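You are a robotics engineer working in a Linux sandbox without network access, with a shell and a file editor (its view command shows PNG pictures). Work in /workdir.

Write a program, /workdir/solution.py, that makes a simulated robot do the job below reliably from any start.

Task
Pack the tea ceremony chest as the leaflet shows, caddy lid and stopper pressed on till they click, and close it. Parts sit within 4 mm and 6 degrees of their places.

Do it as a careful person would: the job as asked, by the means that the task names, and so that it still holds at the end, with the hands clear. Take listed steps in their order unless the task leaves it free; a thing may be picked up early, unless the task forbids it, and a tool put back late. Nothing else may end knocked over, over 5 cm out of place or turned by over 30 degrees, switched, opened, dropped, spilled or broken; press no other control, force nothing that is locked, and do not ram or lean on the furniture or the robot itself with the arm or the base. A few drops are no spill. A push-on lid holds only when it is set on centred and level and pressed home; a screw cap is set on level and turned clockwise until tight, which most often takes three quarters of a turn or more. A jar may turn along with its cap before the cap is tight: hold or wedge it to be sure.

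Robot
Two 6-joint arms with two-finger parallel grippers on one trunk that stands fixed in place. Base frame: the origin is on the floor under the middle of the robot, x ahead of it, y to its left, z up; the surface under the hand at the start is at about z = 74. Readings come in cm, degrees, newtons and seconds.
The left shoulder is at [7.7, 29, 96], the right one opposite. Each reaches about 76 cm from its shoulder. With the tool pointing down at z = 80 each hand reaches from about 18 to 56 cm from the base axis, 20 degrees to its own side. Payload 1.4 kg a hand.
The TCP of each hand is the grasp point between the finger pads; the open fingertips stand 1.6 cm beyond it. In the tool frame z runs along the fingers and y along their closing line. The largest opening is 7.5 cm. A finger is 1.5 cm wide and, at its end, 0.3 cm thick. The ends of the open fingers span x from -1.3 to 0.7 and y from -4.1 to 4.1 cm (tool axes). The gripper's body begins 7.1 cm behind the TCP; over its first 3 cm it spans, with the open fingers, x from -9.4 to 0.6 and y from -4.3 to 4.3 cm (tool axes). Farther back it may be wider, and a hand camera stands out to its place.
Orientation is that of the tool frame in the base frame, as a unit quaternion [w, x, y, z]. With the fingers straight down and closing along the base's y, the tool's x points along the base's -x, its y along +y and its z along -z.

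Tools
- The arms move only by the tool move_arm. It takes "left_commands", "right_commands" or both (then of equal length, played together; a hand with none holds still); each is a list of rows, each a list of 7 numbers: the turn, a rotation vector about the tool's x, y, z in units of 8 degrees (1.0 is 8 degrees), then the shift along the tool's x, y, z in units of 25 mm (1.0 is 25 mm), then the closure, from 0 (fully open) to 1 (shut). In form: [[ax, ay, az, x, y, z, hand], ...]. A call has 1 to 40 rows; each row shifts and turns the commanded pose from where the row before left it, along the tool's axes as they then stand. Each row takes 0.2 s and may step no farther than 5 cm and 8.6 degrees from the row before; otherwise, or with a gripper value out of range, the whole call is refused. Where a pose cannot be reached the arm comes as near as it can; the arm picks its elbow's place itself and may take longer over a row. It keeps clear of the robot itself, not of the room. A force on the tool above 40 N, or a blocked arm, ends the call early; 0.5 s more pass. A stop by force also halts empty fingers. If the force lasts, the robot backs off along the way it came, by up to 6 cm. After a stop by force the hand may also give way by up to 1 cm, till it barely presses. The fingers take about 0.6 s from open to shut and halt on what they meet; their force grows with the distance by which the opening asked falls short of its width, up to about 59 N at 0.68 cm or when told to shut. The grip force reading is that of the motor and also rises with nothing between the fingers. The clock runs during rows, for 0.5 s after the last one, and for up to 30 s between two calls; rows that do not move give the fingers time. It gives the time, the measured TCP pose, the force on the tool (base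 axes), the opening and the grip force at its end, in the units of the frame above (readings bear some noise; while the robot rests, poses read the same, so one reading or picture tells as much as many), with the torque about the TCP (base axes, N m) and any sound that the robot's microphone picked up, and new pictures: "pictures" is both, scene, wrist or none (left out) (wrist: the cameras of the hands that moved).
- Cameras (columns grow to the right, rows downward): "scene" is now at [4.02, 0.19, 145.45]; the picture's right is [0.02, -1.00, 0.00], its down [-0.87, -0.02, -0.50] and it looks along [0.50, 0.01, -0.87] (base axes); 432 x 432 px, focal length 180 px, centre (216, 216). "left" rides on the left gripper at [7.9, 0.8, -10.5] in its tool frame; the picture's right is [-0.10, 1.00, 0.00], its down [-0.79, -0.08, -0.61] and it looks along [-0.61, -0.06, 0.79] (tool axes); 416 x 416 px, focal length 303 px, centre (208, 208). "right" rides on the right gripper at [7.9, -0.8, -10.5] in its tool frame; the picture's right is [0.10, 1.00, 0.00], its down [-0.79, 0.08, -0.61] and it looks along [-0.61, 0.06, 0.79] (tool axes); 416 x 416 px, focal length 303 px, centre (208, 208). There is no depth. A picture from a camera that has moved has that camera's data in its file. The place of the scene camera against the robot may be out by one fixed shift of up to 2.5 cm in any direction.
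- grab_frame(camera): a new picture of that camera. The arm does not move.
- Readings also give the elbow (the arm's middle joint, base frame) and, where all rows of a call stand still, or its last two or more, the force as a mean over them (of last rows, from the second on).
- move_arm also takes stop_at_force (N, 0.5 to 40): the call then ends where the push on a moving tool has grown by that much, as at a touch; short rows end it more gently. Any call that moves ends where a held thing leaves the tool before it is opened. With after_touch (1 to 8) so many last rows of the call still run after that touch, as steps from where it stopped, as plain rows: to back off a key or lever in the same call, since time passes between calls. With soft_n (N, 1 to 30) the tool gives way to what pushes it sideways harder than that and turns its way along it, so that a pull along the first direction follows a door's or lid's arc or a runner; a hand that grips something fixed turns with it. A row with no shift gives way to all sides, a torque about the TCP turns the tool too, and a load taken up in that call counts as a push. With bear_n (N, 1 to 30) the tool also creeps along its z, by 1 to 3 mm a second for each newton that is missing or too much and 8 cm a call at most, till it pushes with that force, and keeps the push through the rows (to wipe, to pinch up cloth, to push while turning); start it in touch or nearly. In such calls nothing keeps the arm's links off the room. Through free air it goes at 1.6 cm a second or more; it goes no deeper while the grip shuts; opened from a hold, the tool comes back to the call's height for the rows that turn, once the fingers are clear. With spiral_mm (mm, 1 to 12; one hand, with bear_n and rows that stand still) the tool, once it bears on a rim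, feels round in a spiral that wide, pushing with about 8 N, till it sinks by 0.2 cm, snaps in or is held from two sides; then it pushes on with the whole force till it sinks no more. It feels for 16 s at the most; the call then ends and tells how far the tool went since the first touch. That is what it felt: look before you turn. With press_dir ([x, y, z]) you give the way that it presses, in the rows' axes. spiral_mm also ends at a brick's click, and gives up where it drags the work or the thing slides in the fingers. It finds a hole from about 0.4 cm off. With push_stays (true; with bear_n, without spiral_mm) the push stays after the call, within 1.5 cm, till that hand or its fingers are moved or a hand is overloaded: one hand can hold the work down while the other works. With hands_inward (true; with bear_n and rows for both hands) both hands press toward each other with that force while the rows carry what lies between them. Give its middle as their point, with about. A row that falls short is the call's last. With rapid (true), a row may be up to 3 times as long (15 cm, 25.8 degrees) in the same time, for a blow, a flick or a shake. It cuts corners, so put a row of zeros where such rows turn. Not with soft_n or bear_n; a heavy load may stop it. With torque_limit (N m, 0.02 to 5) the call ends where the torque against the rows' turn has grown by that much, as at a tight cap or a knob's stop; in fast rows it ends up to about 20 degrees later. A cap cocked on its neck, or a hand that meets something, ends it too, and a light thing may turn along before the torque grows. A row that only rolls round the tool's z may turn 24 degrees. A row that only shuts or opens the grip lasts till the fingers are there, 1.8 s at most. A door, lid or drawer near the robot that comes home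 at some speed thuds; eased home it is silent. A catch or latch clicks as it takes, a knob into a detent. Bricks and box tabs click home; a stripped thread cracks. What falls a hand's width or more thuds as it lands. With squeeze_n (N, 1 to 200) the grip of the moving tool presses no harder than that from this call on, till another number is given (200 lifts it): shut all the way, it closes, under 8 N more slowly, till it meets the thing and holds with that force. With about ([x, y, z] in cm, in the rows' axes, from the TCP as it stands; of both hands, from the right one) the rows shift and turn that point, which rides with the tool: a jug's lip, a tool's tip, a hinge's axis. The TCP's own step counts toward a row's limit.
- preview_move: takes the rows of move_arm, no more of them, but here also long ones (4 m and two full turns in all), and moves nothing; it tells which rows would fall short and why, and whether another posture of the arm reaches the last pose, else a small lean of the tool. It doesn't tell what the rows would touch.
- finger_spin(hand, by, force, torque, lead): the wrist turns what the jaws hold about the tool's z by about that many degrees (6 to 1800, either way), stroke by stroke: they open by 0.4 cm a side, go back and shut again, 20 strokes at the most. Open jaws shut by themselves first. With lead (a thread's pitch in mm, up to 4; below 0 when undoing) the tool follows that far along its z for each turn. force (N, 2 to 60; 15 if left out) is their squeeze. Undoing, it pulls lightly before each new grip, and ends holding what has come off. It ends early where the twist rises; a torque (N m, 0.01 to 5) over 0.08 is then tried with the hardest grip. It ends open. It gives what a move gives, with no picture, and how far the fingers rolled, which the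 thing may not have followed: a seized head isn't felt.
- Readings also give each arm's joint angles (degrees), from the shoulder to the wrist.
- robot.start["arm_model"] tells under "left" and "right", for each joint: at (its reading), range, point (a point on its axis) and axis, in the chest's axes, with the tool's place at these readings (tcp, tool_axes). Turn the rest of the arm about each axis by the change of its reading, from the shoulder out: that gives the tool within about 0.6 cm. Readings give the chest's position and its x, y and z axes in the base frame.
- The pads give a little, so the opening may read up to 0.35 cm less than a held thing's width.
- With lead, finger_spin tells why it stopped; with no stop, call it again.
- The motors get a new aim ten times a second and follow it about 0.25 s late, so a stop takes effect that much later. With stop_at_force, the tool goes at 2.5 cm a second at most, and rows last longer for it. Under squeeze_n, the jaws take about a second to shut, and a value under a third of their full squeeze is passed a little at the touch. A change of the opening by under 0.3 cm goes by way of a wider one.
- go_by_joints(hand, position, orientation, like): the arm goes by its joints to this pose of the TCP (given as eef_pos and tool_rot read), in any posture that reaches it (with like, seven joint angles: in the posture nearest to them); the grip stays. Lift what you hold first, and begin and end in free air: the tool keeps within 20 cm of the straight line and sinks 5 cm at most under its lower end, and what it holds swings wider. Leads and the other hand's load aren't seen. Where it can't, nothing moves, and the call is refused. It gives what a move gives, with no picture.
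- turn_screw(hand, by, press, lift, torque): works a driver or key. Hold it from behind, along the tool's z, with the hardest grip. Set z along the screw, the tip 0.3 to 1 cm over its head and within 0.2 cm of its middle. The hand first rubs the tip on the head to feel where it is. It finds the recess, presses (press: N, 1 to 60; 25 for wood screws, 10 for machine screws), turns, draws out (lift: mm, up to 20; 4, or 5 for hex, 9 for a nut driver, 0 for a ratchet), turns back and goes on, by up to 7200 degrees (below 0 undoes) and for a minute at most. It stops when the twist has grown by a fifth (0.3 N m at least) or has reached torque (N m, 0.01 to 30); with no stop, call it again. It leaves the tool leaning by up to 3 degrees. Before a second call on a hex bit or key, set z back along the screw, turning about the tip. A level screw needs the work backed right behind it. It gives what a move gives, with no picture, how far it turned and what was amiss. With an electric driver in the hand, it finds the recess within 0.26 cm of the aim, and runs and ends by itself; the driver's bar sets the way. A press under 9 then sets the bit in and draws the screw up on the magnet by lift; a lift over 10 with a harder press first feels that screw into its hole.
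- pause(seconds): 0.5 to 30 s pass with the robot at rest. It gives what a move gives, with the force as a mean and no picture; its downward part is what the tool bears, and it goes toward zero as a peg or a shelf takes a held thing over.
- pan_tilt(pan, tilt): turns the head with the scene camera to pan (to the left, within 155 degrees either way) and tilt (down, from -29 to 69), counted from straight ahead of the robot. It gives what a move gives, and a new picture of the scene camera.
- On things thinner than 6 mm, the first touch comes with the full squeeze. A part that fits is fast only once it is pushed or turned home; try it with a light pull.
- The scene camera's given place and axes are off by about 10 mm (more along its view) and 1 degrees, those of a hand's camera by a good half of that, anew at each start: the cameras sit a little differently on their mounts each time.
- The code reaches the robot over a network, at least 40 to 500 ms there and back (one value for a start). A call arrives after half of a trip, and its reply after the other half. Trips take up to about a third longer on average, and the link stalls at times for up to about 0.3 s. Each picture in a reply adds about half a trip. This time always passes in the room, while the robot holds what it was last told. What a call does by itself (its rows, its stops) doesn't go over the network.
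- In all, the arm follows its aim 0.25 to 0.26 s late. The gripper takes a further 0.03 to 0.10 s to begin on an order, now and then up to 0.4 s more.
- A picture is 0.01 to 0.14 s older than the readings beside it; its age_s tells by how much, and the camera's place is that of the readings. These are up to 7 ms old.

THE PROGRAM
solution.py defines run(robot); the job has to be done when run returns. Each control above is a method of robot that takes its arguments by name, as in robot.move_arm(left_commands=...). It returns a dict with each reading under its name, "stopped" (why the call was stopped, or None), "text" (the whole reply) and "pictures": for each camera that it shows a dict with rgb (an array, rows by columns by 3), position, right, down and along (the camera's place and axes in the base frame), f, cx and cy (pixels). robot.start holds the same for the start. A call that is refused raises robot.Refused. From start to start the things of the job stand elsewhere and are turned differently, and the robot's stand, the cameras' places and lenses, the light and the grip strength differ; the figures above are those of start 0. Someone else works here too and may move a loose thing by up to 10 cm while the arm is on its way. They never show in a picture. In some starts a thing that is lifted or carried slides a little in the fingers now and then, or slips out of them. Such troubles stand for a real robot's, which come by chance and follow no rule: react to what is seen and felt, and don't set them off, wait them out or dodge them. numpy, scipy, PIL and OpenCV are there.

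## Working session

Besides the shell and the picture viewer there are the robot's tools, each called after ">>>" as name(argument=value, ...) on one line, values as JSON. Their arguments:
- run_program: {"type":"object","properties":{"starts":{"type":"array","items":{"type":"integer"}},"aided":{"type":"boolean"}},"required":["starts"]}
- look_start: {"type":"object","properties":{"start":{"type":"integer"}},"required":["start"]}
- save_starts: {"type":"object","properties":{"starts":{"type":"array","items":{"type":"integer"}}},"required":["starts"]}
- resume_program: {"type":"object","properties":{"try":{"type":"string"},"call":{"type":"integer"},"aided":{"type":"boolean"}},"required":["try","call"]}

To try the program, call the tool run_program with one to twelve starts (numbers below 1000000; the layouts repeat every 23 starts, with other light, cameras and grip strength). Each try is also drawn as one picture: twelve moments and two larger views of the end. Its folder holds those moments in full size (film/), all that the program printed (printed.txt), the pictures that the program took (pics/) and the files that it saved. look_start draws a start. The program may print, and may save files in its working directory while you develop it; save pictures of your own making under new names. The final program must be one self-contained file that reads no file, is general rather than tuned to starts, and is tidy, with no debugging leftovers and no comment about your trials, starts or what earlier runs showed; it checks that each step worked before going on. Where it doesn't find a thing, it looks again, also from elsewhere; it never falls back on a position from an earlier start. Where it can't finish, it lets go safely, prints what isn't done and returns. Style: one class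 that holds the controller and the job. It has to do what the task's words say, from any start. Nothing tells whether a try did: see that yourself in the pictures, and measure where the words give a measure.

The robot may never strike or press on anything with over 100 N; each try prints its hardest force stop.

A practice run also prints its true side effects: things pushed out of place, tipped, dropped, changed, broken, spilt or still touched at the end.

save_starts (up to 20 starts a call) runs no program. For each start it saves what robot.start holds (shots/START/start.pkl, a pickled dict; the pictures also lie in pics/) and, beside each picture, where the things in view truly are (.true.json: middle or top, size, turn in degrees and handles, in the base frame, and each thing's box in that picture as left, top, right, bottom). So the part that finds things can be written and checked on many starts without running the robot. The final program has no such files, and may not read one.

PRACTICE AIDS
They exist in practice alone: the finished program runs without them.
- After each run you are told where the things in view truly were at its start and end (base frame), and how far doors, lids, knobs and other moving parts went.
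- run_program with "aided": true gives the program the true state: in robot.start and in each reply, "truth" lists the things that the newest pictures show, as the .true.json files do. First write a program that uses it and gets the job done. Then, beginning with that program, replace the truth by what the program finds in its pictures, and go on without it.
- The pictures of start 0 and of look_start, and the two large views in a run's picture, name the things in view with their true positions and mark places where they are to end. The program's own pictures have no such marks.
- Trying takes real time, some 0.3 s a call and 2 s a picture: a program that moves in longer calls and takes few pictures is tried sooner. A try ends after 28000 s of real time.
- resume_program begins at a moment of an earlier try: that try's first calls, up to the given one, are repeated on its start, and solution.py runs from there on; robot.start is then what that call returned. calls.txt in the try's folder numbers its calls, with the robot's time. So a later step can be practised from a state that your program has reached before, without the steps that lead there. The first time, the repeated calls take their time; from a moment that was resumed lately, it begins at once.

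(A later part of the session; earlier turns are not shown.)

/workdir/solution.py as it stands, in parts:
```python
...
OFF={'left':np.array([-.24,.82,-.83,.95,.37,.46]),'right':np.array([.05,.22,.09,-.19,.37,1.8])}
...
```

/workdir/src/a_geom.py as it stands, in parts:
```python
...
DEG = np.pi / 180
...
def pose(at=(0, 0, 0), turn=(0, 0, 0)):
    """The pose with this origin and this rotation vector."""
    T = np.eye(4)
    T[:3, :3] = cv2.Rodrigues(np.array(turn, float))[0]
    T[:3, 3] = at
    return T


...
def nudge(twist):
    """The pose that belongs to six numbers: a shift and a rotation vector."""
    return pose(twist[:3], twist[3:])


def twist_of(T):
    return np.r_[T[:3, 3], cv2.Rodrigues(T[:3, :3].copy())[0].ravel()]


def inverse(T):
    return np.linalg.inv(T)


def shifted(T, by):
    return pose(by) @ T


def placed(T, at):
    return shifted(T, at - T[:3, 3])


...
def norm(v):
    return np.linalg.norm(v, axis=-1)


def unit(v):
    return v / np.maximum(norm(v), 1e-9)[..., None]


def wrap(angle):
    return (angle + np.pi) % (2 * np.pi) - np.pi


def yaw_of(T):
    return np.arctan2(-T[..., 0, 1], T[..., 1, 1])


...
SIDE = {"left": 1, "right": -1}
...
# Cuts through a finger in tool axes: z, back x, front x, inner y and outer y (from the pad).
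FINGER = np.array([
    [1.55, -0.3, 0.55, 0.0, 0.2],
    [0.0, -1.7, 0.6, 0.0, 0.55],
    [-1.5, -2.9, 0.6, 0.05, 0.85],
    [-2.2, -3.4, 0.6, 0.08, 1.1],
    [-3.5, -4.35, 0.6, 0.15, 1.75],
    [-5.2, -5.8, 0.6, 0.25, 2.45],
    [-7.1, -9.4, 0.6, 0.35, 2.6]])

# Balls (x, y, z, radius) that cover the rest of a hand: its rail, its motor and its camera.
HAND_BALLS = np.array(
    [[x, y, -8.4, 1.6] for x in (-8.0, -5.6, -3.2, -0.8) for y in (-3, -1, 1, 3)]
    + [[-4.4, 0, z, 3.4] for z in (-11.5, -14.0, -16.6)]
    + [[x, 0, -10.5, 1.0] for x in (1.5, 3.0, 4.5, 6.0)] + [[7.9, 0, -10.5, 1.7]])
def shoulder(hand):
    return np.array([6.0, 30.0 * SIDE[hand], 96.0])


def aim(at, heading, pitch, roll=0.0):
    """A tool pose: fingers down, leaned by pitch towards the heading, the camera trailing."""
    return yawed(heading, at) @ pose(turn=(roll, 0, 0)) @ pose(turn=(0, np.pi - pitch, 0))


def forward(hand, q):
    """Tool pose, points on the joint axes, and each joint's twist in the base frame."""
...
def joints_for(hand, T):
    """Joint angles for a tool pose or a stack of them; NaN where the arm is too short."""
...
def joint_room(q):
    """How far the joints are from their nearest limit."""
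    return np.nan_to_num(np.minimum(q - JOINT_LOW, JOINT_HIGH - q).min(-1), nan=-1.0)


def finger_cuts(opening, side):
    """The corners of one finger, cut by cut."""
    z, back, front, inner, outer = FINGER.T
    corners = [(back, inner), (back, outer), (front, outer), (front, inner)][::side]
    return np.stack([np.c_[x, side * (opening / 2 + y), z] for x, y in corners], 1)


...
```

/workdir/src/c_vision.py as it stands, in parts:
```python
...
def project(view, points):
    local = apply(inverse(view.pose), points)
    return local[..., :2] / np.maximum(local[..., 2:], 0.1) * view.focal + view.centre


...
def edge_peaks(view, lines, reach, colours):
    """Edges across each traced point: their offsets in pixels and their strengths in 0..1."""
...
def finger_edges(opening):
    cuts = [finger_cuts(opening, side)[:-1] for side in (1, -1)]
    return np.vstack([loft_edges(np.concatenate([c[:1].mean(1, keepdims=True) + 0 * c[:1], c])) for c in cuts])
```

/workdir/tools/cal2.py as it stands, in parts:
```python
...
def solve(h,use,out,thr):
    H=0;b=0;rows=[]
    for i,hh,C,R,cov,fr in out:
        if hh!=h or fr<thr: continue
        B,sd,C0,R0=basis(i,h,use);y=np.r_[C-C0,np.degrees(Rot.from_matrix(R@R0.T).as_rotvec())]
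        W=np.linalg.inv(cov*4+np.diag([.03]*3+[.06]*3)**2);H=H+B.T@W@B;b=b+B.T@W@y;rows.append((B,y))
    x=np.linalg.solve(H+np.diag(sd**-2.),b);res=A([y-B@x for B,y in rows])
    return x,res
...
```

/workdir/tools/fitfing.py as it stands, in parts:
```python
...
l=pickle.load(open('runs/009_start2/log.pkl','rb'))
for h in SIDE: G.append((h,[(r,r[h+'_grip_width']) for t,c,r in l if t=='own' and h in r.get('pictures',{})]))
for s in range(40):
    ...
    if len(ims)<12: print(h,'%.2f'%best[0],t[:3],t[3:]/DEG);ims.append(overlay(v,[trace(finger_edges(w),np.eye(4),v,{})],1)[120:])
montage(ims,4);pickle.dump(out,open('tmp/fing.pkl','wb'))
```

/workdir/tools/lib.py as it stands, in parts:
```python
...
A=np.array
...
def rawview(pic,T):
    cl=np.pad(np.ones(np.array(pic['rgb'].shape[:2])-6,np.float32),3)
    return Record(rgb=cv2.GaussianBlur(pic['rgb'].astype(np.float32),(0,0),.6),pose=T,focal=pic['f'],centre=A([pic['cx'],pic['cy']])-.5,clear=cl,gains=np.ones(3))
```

View /workdir/tmp/m.png

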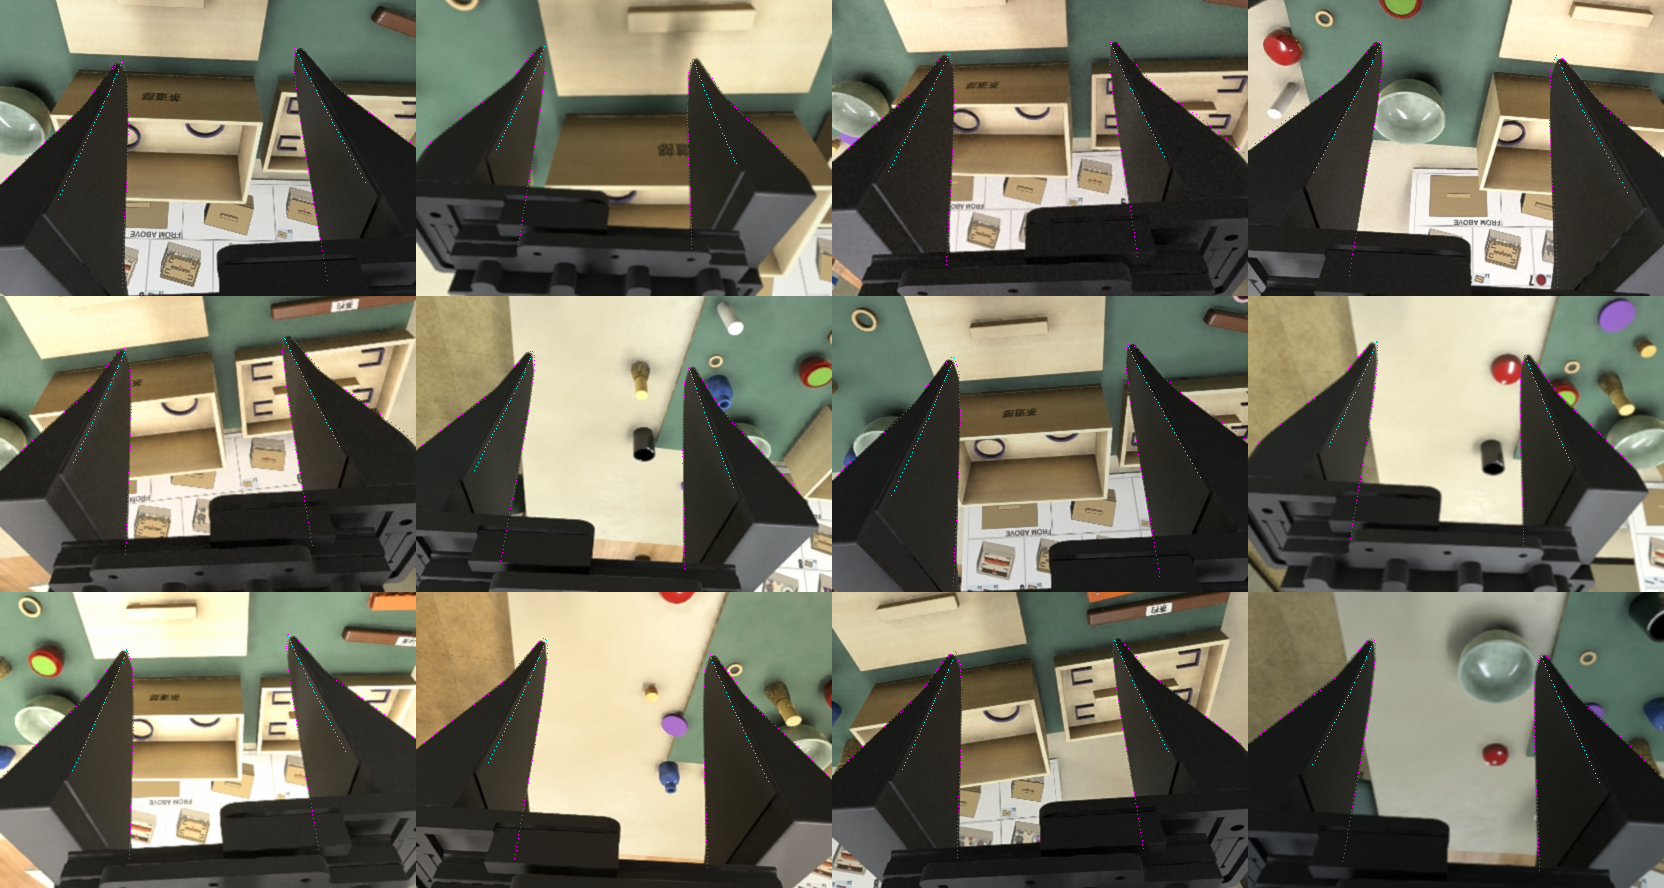

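```bash
cd /workdir; cat > tools/fitfing2.py <<'E'
import lib
from lib import *
lib.likeness=lambda rgb,c:np.clip((95-rgb.max(-1))/30,0,1)
out=pickle.load(open('tmp/fing.pkl','rb'))
zs=A([1.6,1.35,0.2,-1.0,-1.7,-2.3,-3.5,-4.8]);F0=np.c_[zs,A([np.interp(-zs,-FINGER[:,0],c) for c in FINGER.T[1:]]).T];F0[:,2]=.65;F0[0,2]=.5
n=len(zs)
def model(x):
    F=F0.copy();F[:,1]+=x[:n];F[:,3]+=x[n:2*n];F[:,4]+=x[2*n:3*n];F[:,2]+=x[3*n]+x[3*n+1]*zs/5;F[0,0]+=x[3*n+2];F[0,2]+=x[3*n+3];return F
sd=np.r_[[.3]*n,[.04]*2,[.1]*(n-2),[.2]*n,.04,.1,.03,.1]
def edges(F,w):
    E=[]
    for side in(1,-1):
        z,b,f,i,o=F.T
        for P,N in((np.c_[f,side*(w/2+o),z],(0,side,0)),(np.c_[b,side*(w/2+i),z],(0,-side,0))):
            for k in range(n-1):
                m=max(2,int((zs[k]-zs[k+1])/.15));t=(np.arange(m)+.5)[:,None]/m
                if N[1]!=side and w<3: continue
                E.append(np.c_[P[k]+t*(P[k+1]-P[k]),np.tile(P[k+1]-P[k],(m,1)),np.tile(N,(m,1))])
        for t in(.35,.5,.65): E.append(A([[f[0],side*(w/2+i[0]+t*(o[0]-i[0])),z[0],0,1,0,1,0,0]]))
    return np.vstack(E)
x=np.zeros(len(sd));Ms=[o[3] for o in out]
V=[[rawview(r['pictures'][h],None) for r,w in L] for h,L,_,_ in out]
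known={0:A([-.53,.01,.98]),1:A([.59,.24,-1.26])}
for it,wd in enumerate((3,3,2,2,1.5,1,1,1)):
    H=np.diag(sd**-2.);b=-x/sd**2;blocks=[];res=[]
    for g,(h,L,M0,_) in enumerate(out):
        ms=A([.3,.3,.8,.007,.007,.007]);Mp=M0
        if g in known: Mp=shifted(M0,known[g]);ms=A([.03,.03,.03,.002,.002,.002])
        Hm=np.diag(ms**-2.);bm=-twist_of(inverse(Mp)@Ms[g])/ms**2;Hx=0
        for v,(r,w) in zip(V[g],L):
            v.pose=Ms[g];E=edges(model(x),w);uv=project(v,E[:,:3]);nn=unit(project(v,E[:,:3]+.01*E[:,3:6])-uv)[:,::-1]*[1,-1];nn*=np.sign(((project(v,E[:,:3]+.01*E[:,6:9])-uv)*nn).sum(1))[:,None]
            o,s=edge_peaks(v,Record(pixels=uv,normal=nn),int(2*wd+1),['black']);k=np.arange(len(o)),(s*np.exp(-.5*(o/wd)**2)).argmax(1);o,s=o[k],s[k]*((uv>3)&(uv<412)).all(1)
            W=s**2/(1+(o/(.6*wd))**2)/1.0;res.append(o[s>.7])
            Jx=A([((project(v,edges(model(x+e*1e-3),w)[:,:3])-uv)*nn).sum(1)*1e3 for e in np.eye(len(x))]).T
            Jm=[]
            for e in np.eye(6): v.pose=Ms[g]@nudge(e*1e-4);Jm.append(((project(v,E[:,:3])-uv)*nn).sum(1)*1e4)
            Jm=A(Jm).T;H+=Jx.T*W@Jx;b+=Jx.T*W@o;Hm+=Jm.T*W@Jm;bm+=Jm.T*W@o;Hx=Hx+Jx.T*W@Jm
        Hi=inverse(Hm);H-=Hx@Hi@Hx.T;b-=Hx@Hi@bm;blocks.append((Hi,Hx,bm))
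    dx=np.linalg.solve(H,b);x+=dx
    for g,(Hi,Hx,bm) in enumerate(blocks): Ms[g]=Ms[g]@nudge(Hi@(bm-Hx.T@dx))
    print(np.median(np.abs(np.concatenate(res))))
print(model(x));T=A([twist_of(inverse(o[2])@M) for o,M in zip(out,Ms)]);T[:,3:]/=DEG;print(T.mean(0),T.std(0),np.abs(T).max(0));print(T[:2],[Ms[g][:3,3]-out[g][2][:3,3] for g in (0,1)]);print(np.sqrt(np.diag(blocks[5][0]))*[1,1,1,57,57,57])
for h in SIDE: print(h,A([twist_of(o[2]) for o in out if o[0]==h]).std(0))
E
time python tools/fitfing2.py
```

```text
0.8105630204081535
0.12273620069026947
0.11004436761140823
0.10635704547166824
0.10399296879768372
0.10277929157018661
0.10178294405341148
0.10110318660736084
[[ 1.58  0.23  0.54  0.04  0.08]
 [ 1.35 -0.4   0.71 -0.02  0.24]
 [ 0.2  -1.54  0.71 -0.    0.45]
 [-1.   -2.52  0.72  0.04  0.65]
 [-1.7  -3.19  0.73  0.09  0.84]
 [-2.3  -3.7   0.73  0.12  1.11]
 [-3.5  -4.71  0.74  0.18  1.6 ]
 [-4.8  -6.02  0.75  0.26  2.13]]
[ 0.03  0.02 -0.02  0.01 -0.   -0.02] [0.31 0.32 0.69 0.25 0.22 0.3 ] [0.72 0.72 1.63 0.89 0.69 0.71]
[[ 0.01 -0.12  1.08 -0.21 -0.01  0.1 ]
 [ 0.29  0.28 -1.31  0.08 -0.02  0.34]] [array([-0.56, -0.05,  0.92]), array([ 0.6 ,  0.24, -1.21])]
[0.07 0.04 0.03 0.18 0.24 0.13]
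left [0.1  0.1  0.02 0.   0.   0.  ]
right [0.03 0.03 0.02 0.   0.   0.  ]
real	0m11.465s
user	0m11.218s
sys	0m0.244s
```

```bash
cd /workdir; python - <<'E'
s=open('src/a_geom.py').read()
a=s.index('FINGER = np.array([');b=s.index('# Balls (x')
s=s[:a]+'''FINGER = np.array([
    [1.58, 0.05, 0.54, 0.00, 0.12],
    [1.35, -0.42, 0.71, 0.00, 0.24],
    [0.20, -1.54, 0.71, 0.00, 0.45],
    [-1.0, -2.52, 0.72, 0.04, 0.65],
    [-1.7, -3.19, 0.73, 0.09, 0.84],
    [-2.3, -3.70, 0.73, 0.12, 1.11],
    [-3.5, -4.71, 0.74, 0.18, 1.60],
    [-4.8, -6.02, 0.75, 0.26, 2.13],
    [-5.7, -7.30, 0.75, 0.30, 2.50],
    [-7.1, -9.40, 0.75, 0.35, 2.60]])

'''+s[b:]
open('src/a_geom.py','w').write(s)
s=open('src/c_vision.py').read()
s=s.replace("finger_cuts(opening, side)[:-1]","finger_cuts(opening, side)[:-2]")
open('src/c_vision.py','w').write(s)
E
cat > src/e_motion.py <<'E'
class Packer:
    """Drives both arms, keeps track of the parts and does the job."""

    def __init__(self, robot):
        self.robot = robot
        self.state = read_state(robot.start, None)
        self.arms = {hand: Record(command=self.state.q[hand], way=np.zeros(6), sag=SAG.copy(), band=BAND.copy(),
                                  opening=WIDE, lost=True) for hand in SIDE}

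    # ---------------------------------------------------------------------------- motion

    def motor_joints(self, hand, T):
        return joints_for(hand, T)

    def note(self, reply):
        self.state = read_state(reply, self.state)
        return reply

    def anchor(self, hand, q):
        """Give an arm a known command again by an absolute move through free air."""
        T = forward(hand, q)[0]
        turn = twist_of(T)[3:]
        quaternion = np.r_[np.cos(norm(turn) / 2), unit(turn) * np.sin(norm(turn) / 2)]
        self.note(self.robot.go_by_joints(hand=hand, position=T[:3, 3].tolist(), orientation=quaternion.tolist(),
                                          like=np.insert(q / DEG, 2, 0).tolist()))
        arm = self.arms[hand]
        arm.command, arm.way, arm.lost = q, np.zeros(6), False

    def send(self, commands, **options):
        """Play a list of joint commands for each of the given hands."""
        rows = {hand: rows_between(hand, [self.arms[hand].command, *path], self.arms[hand].opening)
                for hand, path in commands.items()}
        length = max(map(len, rows.values()))
        for own in rows.values():
            own += [[0.0] * 6 + own[-1][6:]] * (length - len(own))
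        for first in range(0, length, 40):
            reply = self.note(self.robot.move_arm(**{hand + "_commands": own[first:first + 40]
                                                     for hand, own in rows.items()}, **options))
            short = bool(reply["stopped"]) or any("out of reach" in key for key in reply)
            if short:
                break
        for hand, path in commands.items():
            arm = self.arms[hand]
            arm.command = self.state.q[hand] if short else path[-1]
            arm.lost |= short
        return reply, not short

    def follow(self, paths, free=True, **options):
        """Move through lists of motor angles, commanding each joint ahead by its friction band."""
        commands, before = {}, self.state.q
        for hand, path in paths.items():
            arm, last = self.arms[hand], before[hand]
            lead, commands[hand] = arm.command - last, []
            for q in path:
                way = np.where(abs(q - last) > 0.025 * DEG, np.sign(q - last), arm.way * ((q - last) * arm.way > 0))
                anew = (way != arm.way) | (way == 0) | (norm(q - before[hand]) > 6 * DEG)
                lead = np.where(anew, arm.sag + way * arm.band, lead)
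                arm.way, last = way, q
                commands[hand].append(q + lead)
        reply, done = self.send(commands, **options)
        for hand in paths if free and done else ():
            arm, q = self.arms[hand], self.state.q[hand]
            miss = np.clip(arm.command - q - arm.sag - arm.way * arm.band, -DEG, DEG) * (arm.way != 0)
            arm.sag += 0.5 * miss
            arm.band = np.clip(arm.band + 0.12 * miss * arm.way, 0.5 * BAND, 2 * BAND)
        return reply

    def survey(self):
        for hand, first in (("right", 0), ("left", 3)):
            self.anchor(hand, joints_for(hand, lookout(hand, first)))
        for step in range(len(LOOKOUTS)):
            paths = {hand: paced(hand, np.linspace(self.state.q[hand], joints_for(hand, lookout(hand, step + first)), 12))
                     for hand, first in (("right", 0), ("left", 3))}
            for arm in self.arms.values():
                arm.opening = 3.0 if step == 0 else WIDE
            self.follow(paths, pictures="wrist")
            print(step, *[(self.state.q[h] - paths[h][-1]) / DEG for h in paths])
        self.follow({hand: paced(hand, np.linspace(self.state.q[hand], joints_for(hand, parked(hand)), 12)) for hand in SIDE})
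        self.robot.pan_tilt(pan=0, tilt=60)


def run(robot):
    Packer(robot).survey()
E
cat > src/d_paths.py <<'E'
# ---------------------------------------------------------------------------------- paths

WIDE = 7.5

# A joint rests anywhere within BAND of its command, and that band is centred SAG short of it.
BAND = np.array([0.3, 0.9, 0.75, 0.7, 0.45, 0.45]) * DEG
SAG = np.array([0.0, -0.2, 0.0, -0.1, 0.0, 0.0]) * DEG

# Hand poses for looking over the table: bearing (inward), radius, height, heading, pitch.
LOOKOUTS = [(30, 40, 98, 0, 0), (45, 26, 96, 0, 0), (0, 23, 96, 0, 0), (-42, 25, 96, 0, 0),
            (-28, 45, 96, 0, 10), (-4, 46, 96, 0, 10), (20, 48, 96, 0, 12), (36, 50, 97, 0, 15),
            (12, 46, 95, 75, 10), (-25, 46, 95, 85, 10), (-25, 30, 95, 90, 10), (20, 36, 95, -85, 15)]


def from_polar(hand, bearing, radius, height, heading, pitch, roll=0.0):
    """A tool pose given round the shoulder; the heading counts from the bearing."""
    x, y, _ = shoulder(hand)
    return aim((x + radius * np.cos(bearing), y + radius * np.sin(bearing), height), bearing + heading, pitch, roll)


def to_polar(hand, T):
    x, y, _ = T[:3, 3] - shoulder(hand)
    bearing = np.arctan2(y, x)
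    return np.array([bearing, np.hypot(x, y), T[2, 3], wrap(yaw_of(T) - bearing),
                     np.arctan2(-T[2, 0], -T[2, 2]), np.arcsin(T[2, 1])])


def lookout(hand, index):
    bearing, radius, height, heading, pitch = LOOKOUTS[index % len(LOOKOUTS)]
    inward = -SIDE[hand] * DEG
    return from_polar(hand, bearing * inward, radius, height, heading * inward, pitch * DEG)


def parked(hand):
    return from_polar(hand, SIDE[hand] * 65 * DEG, 27, 96, 0, 10 * DEG)


def read_state(reply, before):
    """Motor angles, the side of its play that each joint is on, and the openings."""
    state = Record(q={}, play={}, opening={hand: reply[hand + "_grip_width"] for hand in SIDE})
    for hand in SIDE:
        w, *axis = reply[hand + "_tool_rot"]
        q = joints_for(hand, pose(reply[hand + "_eef_pos"], unit(np.array(axis)) * 2 * np.arctan2(norm(axis), w)))
        coarse = np.delete(reply[hand + "_joint angles"], 2) * DEG
        state.q[hand] = q if abs(q - coarse).max() < 2 * DEG else coarse
        state.play[hand] = np.zeros(6) if before is None else np.clip(
            before.play[hand] + (state.q[hand] - before.q[hand]) / (0.2 * DEG), -1, 1)
    return state


def paced(hand, path, speed=1.0):
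    """A joint path cut into rows: gentle at both ends, and up to speed times a full row between."""
    path = np.asarray(path)
    tools = [forward(hand, q)[0] for q in path]
    steps = np.array([twist_of(inverse(a) @ b) for a, b in zip(tools, tools[1:])])
    gone = np.r_[0, np.cumsum(np.maximum(norm(steps[:, :3]) / 4.5, norm(steps[:, 3:]) / (7.8 * DEG)) + 1e-6)]
    fine = np.linspace(0, gone[-1], 200)
    rate = np.minimum(speed, np.sqrt(0.01 + 0.6 * np.minimum(fine, gone[-1] - fine)))
    clock = np.cumsum(gone[-1] / len(fine) / rate)
    marks = np.interp(np.linspace(0, clock[-1], int(clock[-1]) + 2)[1:], clock, fine)
    return list(np.array([np.interp(marks, gone, joint) for joint in path.T]).T)


def rows_between(hand, path, opening):
    """Rows for move_arm that lead the commanded pose along a joint path."""
    tools, rows = [forward(hand, q)[0] for q in path], []
    for here, goal in zip(tools, tools[1:]):
        whole = twist_of(inverse(here) @ goal)
        for left in range(int(max(norm(whole[:3]) / 4.95, norm(whole[3:]) / (8.5 * DEG))) + 1, 0, -1):
            step = twist_of(inverse(here) @ goal) / left
            rows.append(np.r_[step[3:] / (8 * DEG), step[:3] / 2.5, np.clip(1 - opening / WIDE, 0, 1)].tolist())
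            here = here @ nudge(step)
    return rows


E
cat > src/z_dev.py <<'E'


import pickle as _pk, time as _time, traceback as _tb
np.set_printoptions(precision=2, suppress=True, linewidth=170)
class _Rec:
    def __init__(s, robot):
        s._r = robot; s.start = robot.start; s.Refused = robot.Refused; s.log = [('start', {}, robot.start)]
    def __getattr__(s, n):
        def f(**k):
            r = getattr(s._r, n)(**k); s.log.append((n, k, r)); return r
        return f
_run = run
def run(robot):
    r = _Rec(robot); t = _time.time()
    try: _run(r)
    except Exception: print(_tb.format_exc()[-900:])
    finally:
        _pk.dump(r.log, open('log.pkl', 'wb')); print('calls', len(r.log), 'real %.0f cpu %.0f' % (_time.time() - t, _time.process_time()))
E
cat > tools/build.sh <<'E'
#!/bin/sh
# build.sh [final]
cd /workdir
if [ "$1" = final ]; then cat src/[a-y]_*.py > solution.py; else cat src/[a-y]_*.py $@ src/z_dev.py > solution.py; fi
python -m py_compile solution.py && wc -l solution.py
E
chmod +x tools/build.sh; tools/build.sh; cd tools; python -c "
from lib import *
import kin
for h in SIDE:
  for i in range(12):
    q=joints_for(h,lookout(h,i));assert np.allclose(forward(h,q)[0],lookout(h,i),atol=1e-6)
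    if h=='right':print(q/DEG,joint_room(q)/DEG,len(paced(h,np.linspace(q,joints_for(h,lookout(h,i+1)),12))))
print(joints_for(h,parked(h))/DEG, twist_of(pose(turn=(1e-6,0,0)))*1e6,twist_of(pose(turn=(1e-4,0,0)))*1e4)
"
```

```text
638 solution.pyTraceback (most recent call last):
  File "<string>", line 6, in <module>
    q=joints_for(h,lookout(h,i));assert np.allclose(forward(h,q)[0],lookout(h,i),atol=1e-6)
                                        ~~~~~~~~~~~^^^^^^^^^^^^^^^^^^^^^^^^^^^^^^^^^^^^^^^^
AssertionError
```

```bash
cd /workdir/tools; python -c "
from lib import *
h='right'
for i in range(12):
    q=joints_for(h,lookout(h,i));print(q/DEG,joint_room(q)/DEG,np.abs(forward(h,np.nan_to_num(q))[0]-lookout(h,i)).max())
for z in (76,80,85,90,95,100): print(z,[max([r for r in np.arange(10,80,.5) if joint_room(joints_for(h,from_polar(h,0,r,z,0,p*DEG)))>3*DEG]+[0]).__float__() for p in (-20,-10,0,10,20,30,40,50)])
"
```

```text
[30.   43.34 44.72 91.95 90.   -0.  ] -3.9455812654276095 1.4210854715202004e-14
[ 45.     7.11 101.58  71.31  90.     0.  ] 16.68868742651506 2.1316282072803006e-14
[  0.     0.62 108.52  70.85  90.     0.  ] 17.148572596231745 1.4210854715202004e-14
[-42.     4.95 103.98  71.07  90.     0.  ] 16.927431178100207 1.4210854715202004e-14
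[-28.    44.74  46.01  79.25  90.     0.  ] 8.752187618699727 5.684341886080802e-14
[-4.   49.17 38.07 82.75 90.   -0.  ] 5.247723369491381 3.552713678800501e-14
[20.   57.34 22.63 88.03 90.    0.  ] -0.026911805894438735 4.263256414560601e-14
[36. nan nan nan 90.  0.] -57.29577951308232 73.93
[ 13.72  47.43  43.34  86.33  80.43 -73.03] 1.669655383622229 2.842170943040401e-14
[-23.21  47.33  43.5   87.98  80.07 -83.11] 0.021567684988770874 1.4210854715202004e-14
[-22.24   6.29 103.61  69.61  80.01 -87.2 ] 18.391446935301257 4.263256414560601e-14
[ 20.09  19.1   87.72  71.86 104.94  84.91] 16.13642193764651 1.4210854715202004e-14
76 [40.0, 44.5, 49.0, 53.0, 57.5, 61.5, 65.5, 69.0]
80 [38.5, 44.0, 48.5, 52.5, 57.0, 61.0, 65.0, 69.0]
85 [36.0, 41.5, 47.0, 51.5, 56.0, 60.0, 64.5, 68.5]
90 [31.5, 38.5, 44.5, 50.0, 54.0, 58.5, 63.0, 67.5]
95 [22.5, 32.5, 40.5, 47.0, 52.0, 56.5, 61.5, 66.0]
100 [0.0, 0.0, 33.0, 42.5, 49.0, 54.0, 59.0, 63.5]
```

```bash
cd /workdir; python - <<'E'
s=open('src/d_paths.py').read()
a=s.index('LOOKOUTS = [');b=s.index('def from_polar')
s=s[:a]+'''LOOKOUTS = [(30, 38, 97, 0, 5), (45, 26, 96, 0, 0), (0, 23, 96, 0, 0), (-42, 25, 96, 0, 0),
            (-28, 45, 96, 0, 12), (-4, 46, 96, 0, 13), (20, 47, 96, 0, 15), (36, 49, 96, 0, 19),
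            (12, 44, 95, 75, 12), (-25, 44, 95, 85, 10), (-25, 30, 95, 90, 10), (20, 36, 95, -85, 15)]


'''+s[b:]
open('src/d_paths.py','w').write(s)
E
tools/build.sh; cd tools; python -c "
from lib import *
h='right'
for i in range(12):
    q=joints_for(h,lookout(h,i));print(round(joint_room(q)/DEG),len(paced(h,np.linspace(q,joints_for(h,lookout(h,i+1)),12))),end='; ')
"
```

```text
638 solution.py
11 7; 17 9; 17 9; 17 8; 13 8; 13 8; 14 6; 18 10; 8 10; 5 6; 18 21; 16 16; 
```

>>> run_program(starts=[100], aided=true)

```text
start 100: the program ran to its end; ended at 41 s after 16 calls; force stops 0; side effects: none; picture: runs/011_start100/film.png
truly, at the start (base frame, cm): tea chest middle [53.0, -3.0, 79.3], turned -90.0 degrees; matcha bowl middle [50.2, -22.8, 77.8], turned 83.0 degrees; purple pad middle [49.5, -42.1, 74.4], turned -56.0 degrees; red caddy middle [32.6, -25.0, 76.6], turned -76.0 degrees; bamboo whisk middle [34.7, -35.0, 78.4], turned 159.0 degrees; blue sweets jar middle [39.2, -42.5, 76.5], turned -172.0 degrees; pink holder middle [51.5, 14.0, 77.0], turned -21.0 degrees; linen roll middle [46.5, -34.7, 78.0], turned -158.0 degrees; upper tier middle [56.9, 30.2, 76.6], turned 9.0 degrees; scoop case middle [40.5, 24.5, 75.8], turned -90.0 degrees; folded hand fan middle [37.1, 30.5, 75.8], turned 90.0 degrees; chest lid middle [35.0, -3.0, 76.3], turned -90.0 degrees; caddy lid middle [27.0, -41.7, 75.5], turned 1.0 degrees; straw stopper middle [38.9, -30.4, 76.1], turned 119.0 degrees; green work board middle [44.5, -3.0, 74.9], turned -90.0 degrees
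truly, at the end (base frame, cm): tea chest middle [53.0, -3.0, 79.3], turned -90.0 degrees; matcha bowl middle [50.2, -22.8, 77.8], turned 83.0 degrees; purple pad middle [49.5, -42.1, 74.4], turned -56.0 degrees; red caddy middle [32.6, -25.0, 76.6], turned -76.0 degrees; black tube middle [66.6, -36.6, 76.0], turned 83.0 degrees; bamboo whisk middle [34.7, -35.0, 78.4], turned 159.0 degrees; blue sweets jar middle [39.2, -42.5, 76.5], turned -172.0 degrees; pink holder middle [51.5, 14.0, 77.0], turned -21.0 degrees; linen roll middle [46.5, -34.7, 78.0], turned -158.0 degrees; upper tier middle [56.9, 30.2, 76.6], turned 9.0 degrees; scoop case middle [40.5, 24.5, 75.8], turned -90.0 degrees; folded hand fan middle [37.1, 30.5, 75.8], turned 90.0 degrees; chest lid middle [35.0, -3.0, 76.3], turned -90.0 degrees; caddy lid middle [27.0, -41.7, 75.5], turned 1.0 degrees
0 [ 0.06 -0.01 -0.29  0.29 -0.08 -0.1 ] [-0.07 -0.5   0.48 -0.64  0.11 -0.23]
1 [-0.33  0.01 -0.42  0.3   0.04 -0.1 ] [-0.13  0.85 -1.94  1.45 -0.3   0.17]
2 [ 0.51 -0.34  0.72 -0.84  0.12  0.39] [-0.05  0.88 -2.02  0.12 -0.08 -0.35]
3 [-0.06  0.72 -0.36 -0.12  0.34 -0.11] [-0.12 -1.07  1.74 -0.73 -0.15  0.05]
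4 [-0.4  -1.12  1.67 -0.73 -0.14 -0.2 ] [ 0.26  0.42 -1.52  0.79  0.27  0.04]
5 [ 0.44  0.78 -0.95  0.76  0.24  0.45] [ 0.38  0.36  0.37 -0.31  0.21  0.91]
6 [-0.09  0.87 -0.99  0.62 -0.19 -0.4 ] [-0.02 -0.63  0.44  0.28  0.01 -0.16]
7 [-0.09  0.34  0.14 -0.63 -0.09  0.01] [ 0.56 -0.06  0.13 -0.51 -0.11  0.62]
8 [-0.21 -0.74  1.11  0.02  0.22  0.17] [-0.33 -0.15 -0.16  0.51 -0.23 -0.42]
9 [ 0.03 -0.8   1.23 -0.74  0.13  0.33] [-0.21 -0.29  0.36 -0.24  0.17 -0.38]
10 [ 0.66 -0.18  0.    0.12  0.04  0.58] [-0.39 -0.12  0.46 -0.58 -0.28 -0.31]
11 [-0.2   0.16 -0.66  0.72 -0.39 -0.29] [-0.06 -0.06 -0.32 -0.08  0.8   0.74]
calls 17 real 49 cpu 0
```

>>> run_program(starts=[101], aided=true)

```text
start 101: the program ran to its end; ended at 45 s after 16 calls; force stops 0; side effects: none; picture: runs/012_start101/film.png
truly, at the start (base frame, cm): tea chest middle [52.8, -2.2, 79.3], turned -91.0 degrees; matcha bowl middle [50.9, -21.7, 77.8], turned -91.0 degrees; purple pad middle [54.2, -33.3, 75.4], turned 90.0 degrees; red caddy middle [39.3, -26.2, 76.6], turned 41.0 degrees; black tube middle [57.7, -42.0, 76.5], turned 27.0 degrees; bamboo whisk middle [47.2, -44.6, 77.4], turned -102.0 degrees; blue sweets jar middle [25.1, -27.9, 77.0], turned 165.0 degrees; linen roll middle [39.7, -39.9, 77.0], turned 173.0 degrees; upper tier middle [46.3, 29.7, 76.6], turned 81.0 degrees; scoop case middle [28.6, 24.8, 75.8], turned 81.0 degrees; folded hand fan middle [33.2, 24.0, 75.8], turned -91.0 degrees; chest lid middle [34.8, -2.0, 76.3], turned -91.0 degrees; caddy lid middle [39.3, -33.6, 76.0], turned 171.0 degrees; straw stopper middle [28.5, -42.0, 74.9], turned -3.0 degrees; green work board middle [44.3, -2.1, 74.9], turned -91.0 degrees
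truly, at the end (base frame, cm): tea chest middle [52.8, -2.2, 79.3], turned -91.0 degrees; matcha bowl middle [50.9, -21.7, 77.8], turned -91.0 degrees; purple pad middle [54.2, -33.3, 75.4], turned 90.0 degrees; red caddy middle [39.3, -26.2, 76.6], turned 41.0 degrees; black tube middle [57.7, -42.0, 76.5], turned 27.0 degrees; bamboo whisk middle [47.2, -44.6, 77.4], turned -102.0 degrees; blue sweets jar middle [25.1, -27.9, 77.0], turned 165.0 degrees; pink holder middle [58.9, 23.6, 77.0], turned 112.0 degrees; linen roll middle [39.7, -39.9, 77.0], turned 173.0 degrees; upper tier middle [46.3, 29.7, 76.6], turned 81.0 degrees; scoop case middle [28.6, 24.8, 75.8], turned 81.0 degrees; folded hand fan middle [33.2, 24.0, 75.8], turned -91.0 degrees; chest lid middle [34.8, -2.0, 76.3], turned -91.0 degrees; caddy lid middle [39.3, -33.6, 76.0], turned 171.0 degrees; straw stopper middle [28.5, -42.0, 74.9], turned -3.0 degrees
0 [ 0.07  0.2  -0.52 -0.05 -0.1   0.03] [-0.15 -0.32  0.27 -0.16 -0.08  0.04]
1 [-0.06 -0.59  0.59 -0.45  0.43 -0.86] [ 0.22 -0.05 -0.03 -0.42 -0.09  0.42]
2 [-0.05 -0.3   0.14 -0.53 -0.11  1.44] [-0.13  0.48 -0.53  0.77 -0.03 -0.44]
3 [-0.04  0.38 -0.1   0.47  0.29  0.05] [ 0.2   0.79  0.19 -0.86 -0.18  0.71]
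4 [-0.01  0.33 -1.65  1.3  -0.24 -0.78] [-0.33  0.36  0.1  -0.5   0.14 -0.38]
5 [ 0.07 -0.34  0.87 -1.09 -0.22  0.14] [-0.03 -0.71  0.95 -0.02  0.01  0.21]
6 [ 0.07  0.19 -0.67  0.17 -0.14 -0.38] [-0.05  0.1  -2.15  0.91  0.07 -0.24]
7 [-0.01 -0.1   0.52 -0.24  0.23  0.29] [ 0.29 -0.19 -0.28  0.65 -0.35  0.04]
8 [-0.03  0.26  0.44  0.07  0.36  0.63] [-0.16 -0.63  0.39 -0.31 -0.13 -0.09]
9 [ 0.08  0.08 -0.44  0.23  0.15  0.21] [ 0.04 -0.03 -0.15 -0.24  0.15  0.1 ]
10 [ 0.15 -0.19  0.15 -0.07 -0.41 -0.24] [ 0.15 -0.09  0.13  0.13 -0.19  0.12]
11 [ 0.01  0.16  0.05  0.08 -0.06 -0.16] [-0.43  0.39 -0.18 -0.33  0.46 -1.23]
calls 17 real 65 cpu 0
```

```bash
cd /workdir; ls runs
```

```text
002_start1
004_start0
005_start0
006_start2
007_start4
007_start7
008_start7
009_start2
010_start2
011_start100
012_start101
```

```bash
cd /workdir; cat > tools/leads.py <<'E'
from lib import *
def cmds(l):
    C={};out=[];st=None
    for n,k,r in l:
        if n=='go_by_joints':
            w,*ax=k['orientation'];C[k['hand']]=pose(k['position'],unit(A(ax))*2*np.arctan2(norm(ax),w))
        if n=='move_arm':
            for h in SIDE:
                for row in k.get(h+'_commands',[]):
                    if h in C: C[h]=C[h]@pose(A(row[3:6])*2.5,A(row[:3])*8*DEG)
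        if 'clock' in r: st=read_state(r,st)
        out.append(({h:joints_for(h,C[h]) for h in C},st))
    return out
if __name__=='__main__':
  l=pickle.load(open(sys.argv[1]+'/log.pkl','rb'));o=cmds(l)
  for h in SIDE:
    for i in range(2,len(l)-1):
        c,s=o[i];d=(s.q[h]-o[i-1][1].q[h])/DEG;print(h[0],i,d.round().astype(int),(c[h]-s.q[h])/DEG,len(l[i][1].get(h+'_commands',[])),round(l[i][2]['clock']-l[i-1][2]['clock'],1))
E
python tools/leads.py runs/011_start100 | sed 's/  */ /g'
```

```text
l 2 [-85 -10 20 -8 1 -43] [-0.21 -1.01 0.59 -0.16 -1.07 -0.52] 0 1.7
l 3 [ 0 -2 1 -1 -1 -1] [-0.23 -0.6 0.27 -0.16 -0.56 -0.22] 1 1.3
l 4 [ 14 38 -55 6 0 0] [ 0.46 0.04 1. -0.61 -0.22 0.37] 8 2.2
l 5 [24 2 -4 -1 0 -1] [ 0.46 -0.52 1.71 -0.9 0.6 -0.02] 9 2.5
l 6 [24 -1 3 -3 0 0] [ 0.56 -0.37 -0.52 -0.13 0.72 0.52] 9 2.4
l 7 [16 3 -5 -2 0 0] [ 0.25 -0.23 1.41 -1.2 0.39 0.14] 8 2.2
l 8 [-23 -6 13 9 -12 -73] [-0.62 -1.35 0.76 0.47 -0.56 -1.08] 10 2.7
l 9 [-37 0 -1 3 1 -10] [-0.46 0.43 -0.24 0.07 0.4 -0.58] 10 2.6
l 10 [ 1 -33 47 -14 0 -3] [-0.35 -0.91 0.66 -0.37 0.07 -1.26] 6 1.8
l 11 [ 41 13 -16 3 25 171] [ 0.2 0.36 0.04 -0.14 0.64 0.44] 21 4.9
l 12 [ 10 11 -19 4 -15 -85] [ 0.28 0.6 -0.38 0.29 -0.57 -0.49] 16 3.8
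l 13 [ 15 -23 33 -6 0 0] [ 0.59 -0.64 0.16 -0.09 -0.23 0.73] 7 2.2
l 14 [-45 -6 6 0 1 1] [-0.27 -0.63 0.66 0.14 -0.21 -0.13] 21 4.8
l 15 [-65 -2 1 -8 -1 -2] [-0.25 0.45 -0.09 -1.06 -0.48 0.08] 14 3.4
r 2 [0 0 0 0 0 0] [ 0.1 1.06 -1.13 0.03 0.32 -0.34] 0 1.7
r 3 [ 0 1 -1 0 0 0] [ 0.24 0.71 -0.46 0.31 0.53 -0.35] 1 1.3
r 4 [ 15 -23 33 -5 0 0] [ 0.59 -1.11 1.28 -1.21 0.46 0.15] 8 2.2
r 5 [-44 -7 8 -2 0 0] [-0.7 -0.77 0.4 -0.26 -0.1 -0.34] 9 2.5
r 6 [-43 5 -6 1 0 -1] [-0.45 0.11 -0.33 0.75 -0.32 -0.28] 9 2.4
r 7 [ 14 35 -50 3 0 0] [ 0.69 1.5 -2.13 1.43 -0.29 0.3 ] 8 2.2
r 8 [25 4 -6 2 0 1] [ 0.1 0.22 -0.13 0.39 0.29 0.08] 10 2.7
r 9 [23 1 -1 -2 0 -1] [ 0.36 -1.96 1.78 -1.16 -0.25 -0.09] 10 2.6
r 10 [16 0 0 -5 0 0] [ 0.42 -0.16 -0.26 -0.29 0.54 0.39] 6 1.8
r 11 [-23 -7 12 11 -11 -73] [-0.22 -1.02 0.24 0.66 -0.5 -0.42] 21 4.9
r 12 [-36 1 -1 2 2 -9] [-0.32 1.05 -1.81 1.41 0.29 -0.69] 16 3.8
r 13 [ 2 -33 46 -12 0 -4] [-0.21 -0.81 0.35 -0.39 -0.52 -1.14] 7 2.2
r 14 [ 41 13 -17 3 25 171] [ 0.24 0.66 -0.54 0.36 0.71 0.27] 21 4.8
r 15 [-85 -19 21 -11 -14 -85] [-0.12 -0.74 0.47 -0.47 -0.72 -0.4 ] 14 3.4
```

```bash
cd /workdir; cat > old/x1.py <<'E'
def run(robot):
    P=Packer(robot);h='right';rng=np.random.default_rng(0);OFF=np.array([.05,.22,.09,-.19,.37,1.8])*DEG
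    J=lambda T:joints_for(h,T)-OFF
    now=lambda:forward(h,P.state.q[h]+OFF)[0]
    def line(T,free=True,**k):
        T0=now();d=twist_of(inverse(T0)@T)
        return P.follow({h:paced(h,[J(T0@nudge(d*t)) for t in np.linspace(0,1,9)],**k)},free)
    P.anchor('left',joints_for('left',parked('left')));T=aim((40,-8,90),.6,.3);P.anchor(h,J(T));P.arms[h].opening=0
    line(shifted(T,(0,0,-1)));q=P.state.q[h]+[DEG,0,0,0,0,0];P.follow({h:[q]})
    for i in range(8): P.send({h:[P.arms[h].command+[.04*DEG,0,0,0,0,0]]})
    line(shifted(T,(0,0,-2)));d=J(shifted(T,(0,0,-2.04)))-J(shifted(T,(0,0,-2)))
    for i in range(8): P.send({h:[P.arms[h].command+d]})
    for k in range(5):
        T=aim(np.array([40,-8,90])+rng.uniform(-3,3,3),.6+rng.uniform(-.3,.3),.3);o=[]
        for i in range(4): line(T);o.append((now()-T)[:3,3])
        print(*o)
    line(aim((42,-50,90),0,0))
    for hd,pt in((-.5,0),(-1.9,.6)):
        T=aim((42,-50,76),hd,pt);line(shifted(T,(0,0,5)));line(T);line(T)
        for z in(.7,1.4,2.1,2.8,3.5):
            r,ok=P.send({h:[J(shifted(T,(0,0,-z)))]*4});print(z,r.get(h+'_mean force'),r[h+'_moment'],(now()-T)[:3,3],(P.arms[h].command-P.state.q[h])/DEG,r['stopped'] or '')
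            if not ok or norm(r[h+'_wrist_force'])>27: break
        line(shifted(T,(0,0,5)),False)
    T=aim((0,0,0),0,.8);T=placed(T,np.array([31.9,-27.4,75.9])-T[:3,:3]@[.6,0,1.55])
    line(aim((35,-45,90),0,.8));line(shifted(T,(0,0,10)));line(shifted(T,(0,0,1)));line(shifted(T,(0,0,1)));line(shifted(T,(0,0,-.5)),False);robot.grab_frame(camera=h)
    P.follow({h:[J(shifted(T,(-x,0,-.5))) for x in np.arange(0,3.1,.3)]},False,pictures='wrist');print((now()-T)[:3,3])
    line(shifted(T,(-3,0,10)),False);robot.grab_frame(camera='scene')
E
tools/build.sh old/x1.py
```

```text
665 solution.py
```

>>> run_program(starts=[2], aided=true)

```text
start 2: the program ran to its end; ended at 83 s after 69 calls; force stops 0; side effects: none; picture: runs/013_start2/film.png
truly, at the start (base frame, cm): tea chest middle [53.0, 2.0, 79.3], turned -90.0 degrees; matcha bowl middle [51.3, -17.5, 77.8], turned -90.0 degrees; purple pad middle [31.9, -27.4, 75.4], turned 138.0 degrees; red caddy middle [43.9, -31.4, 76.6], turned 148.0 degrees; black tube middle [59.1, -39.4, 76.5], turned 101.0 degrees; bamboo whisk middle [41.9, -24.7, 78.4], turned 21.0 degrees; blue sweets jar middle [55.7, -25.9, 77.5], turned 77.0 degrees; pink holder middle [32.0, 26.6, 77.0], turned -1.0 degrees; linen roll middle [28.5, -18.9, 78.0], turned 17.0 degrees; upper tier middle [53.0, 27.2, 76.6], turned -90.0 degrees; scoop case middle [38.5, 33.2, 75.8], turned 74.0 degrees; folded hand fan middle [25.6, 26.6, 74.9], turned 85.0 degrees; chest lid middle [35.0, 2.0, 76.3], turned -90.0 degrees; caddy lid middle [41.5, -39.4, 75.0], turned -33.0 degrees; straw stopper middle [35.8, -22.3, 76.1], turned -92.0 degrees; green work board middle [44.5, 2.0, 74.9], turned -90.0 degrees
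truly, at the end (base frame, cm): tea chest middle [53.0, 2.0, 79.3], turned -90.0 degrees; matcha bowl middle [51.3, -17.5, 77.8], turned -90.0 degrees; purple pad middle [31.9, -27.4, 75.4], turned 138.0 degrees; red caddy middle [43.9, -31.4, 76.6], turned 148.0 degrees; black tube middle [59.1, -39.4, 76.5], turned 101.0 degrees; bamboo whisk middle [41.9, -24.7, 78.4], turned 21.0 degrees; blue sweets jar middle [55.7, -25.9, 77.5], turned 77.0 degrees; pink holder middle [32.0, 26.6, 77.0], turned -1.0 degrees; linen roll middle [28.5, -18.9, 78.0], turned 17.0 degrees; upper tier middle [53.0, 27.2, 76.6], turned -90.0 degrees; scoop case middle [38.5, 33.2, 75.8], turned 74.0 degrees; folded hand fan middle [25.6, 26.6, 74.9], turned 85.0 degrees; chest lid middle [35.0, 2.0, 76.3], turned -90.0 degrees; caddy lid middle [41.5, -39.4, 75.0], turned -33.0 degrees; straw stopper middle [35.8, -22.3, 76.1], turned -92.0 degrees; green work board middle [44.5, 2.0, 74.9], turned -90.0 degrees
[-0.18 -0.06 -0.26] [0.22 0.3  0.12] [ 0.05 -0.04  0.26] [-0.15 -0.07 -0.1 ]
[-0.01 -0.21 -0.05] [0.15 0.24 0.31] [-0.25 -0.12 -0.06] [ 0.11 -0.11 -0.14]
[-0.26 -0.1  -0.22] [ 0.23 -0.03  0.09] [0.02 0.09 0.16] [-0.03 -0.12  0.04]
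[-0.1   0.07 -0.1 ] [-0.07 -0.03 -0.09] [ 0.08 -0.02  0.19] [0.08 0.1  0.09]
[-0.06 -0.11 -0.09] [0.15 0.1  0.14] [0.05 0.02 0.11] [-0.04 -0.16 -0.14]
0.7 [-0.22, 0.14, 1.09] [0.0, 0.04, 0.01] [ 0.13 -0.06 -0.26] [ 0.03  0.3   0.56 -0.74  0.05 -0.15] 
1.4 [0.85, -0.41, 2.9] [0.04, 0.05, 0.01] [ 0.35 -0.16 -0.55] [ 0.02  0.85  0.65 -0.8   0.1  -0.16] 
2.1 [-0.39, 0.77, 5.9] [-0.01, 0.07, -0.02] [ 0.35 -0.18 -0.59] [ 0.04  1.63  0.83 -1.76  0.1  -0.14] 
2.8 [-1.27, 0.58, 8.63] [0.05, 0.05, 0.02] [ 0.36 -0.19 -0.59] [ 0.04  2.47  0.99 -2.76  0.1  -0.13] 
3.5 [-2.32, 1.22, 11.12] [0.04, 0.05, 0.0] [ 0.35 -0.2  -0.63] [ 0.06  3.32  1.02 -3.64  0.1  -0.12] 
0.7 [-1.19, 0.45, 1.16] [0.0, 0.06, 0.03] [ 0.12 -0.04 -0.1 ] [ 0.02  0.81  0.18 -0.67  0.08 -0.01] 
1.4 [-0.29, 0.55, 4.76] [0.08, -0.02, -0.05] [ 0.16 -0.07 -0.42] [ 0.02  1.32  0.28 -1.23  0.02 -0.16] 
2.1 [-1.89, 1.38, 7.38] [0.12, 0.04, -0.04] [ 0.16 -0.07 -0.46] [-0.    2.14  0.59 -2.5  -0.02 -0.05] 
2.8 [-4.34, 2.6, 10.67] [0.07, -0.01, -0.06] [ 0.1  -0.14 -0.53] [-0.05  3.05  0.53 -3.38 -0.46 -0.13] 
3.5 [-5.35, 3.94, 14.51] [0.04, -0.09, -0.13] [ 0.07 -0.19 -0.57] [-0.25  3.92  0.55 -4.36 -1.16 -0.21] 
[-0.1   0.03  7.54]
calls 70 real 96 cpu 0
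```

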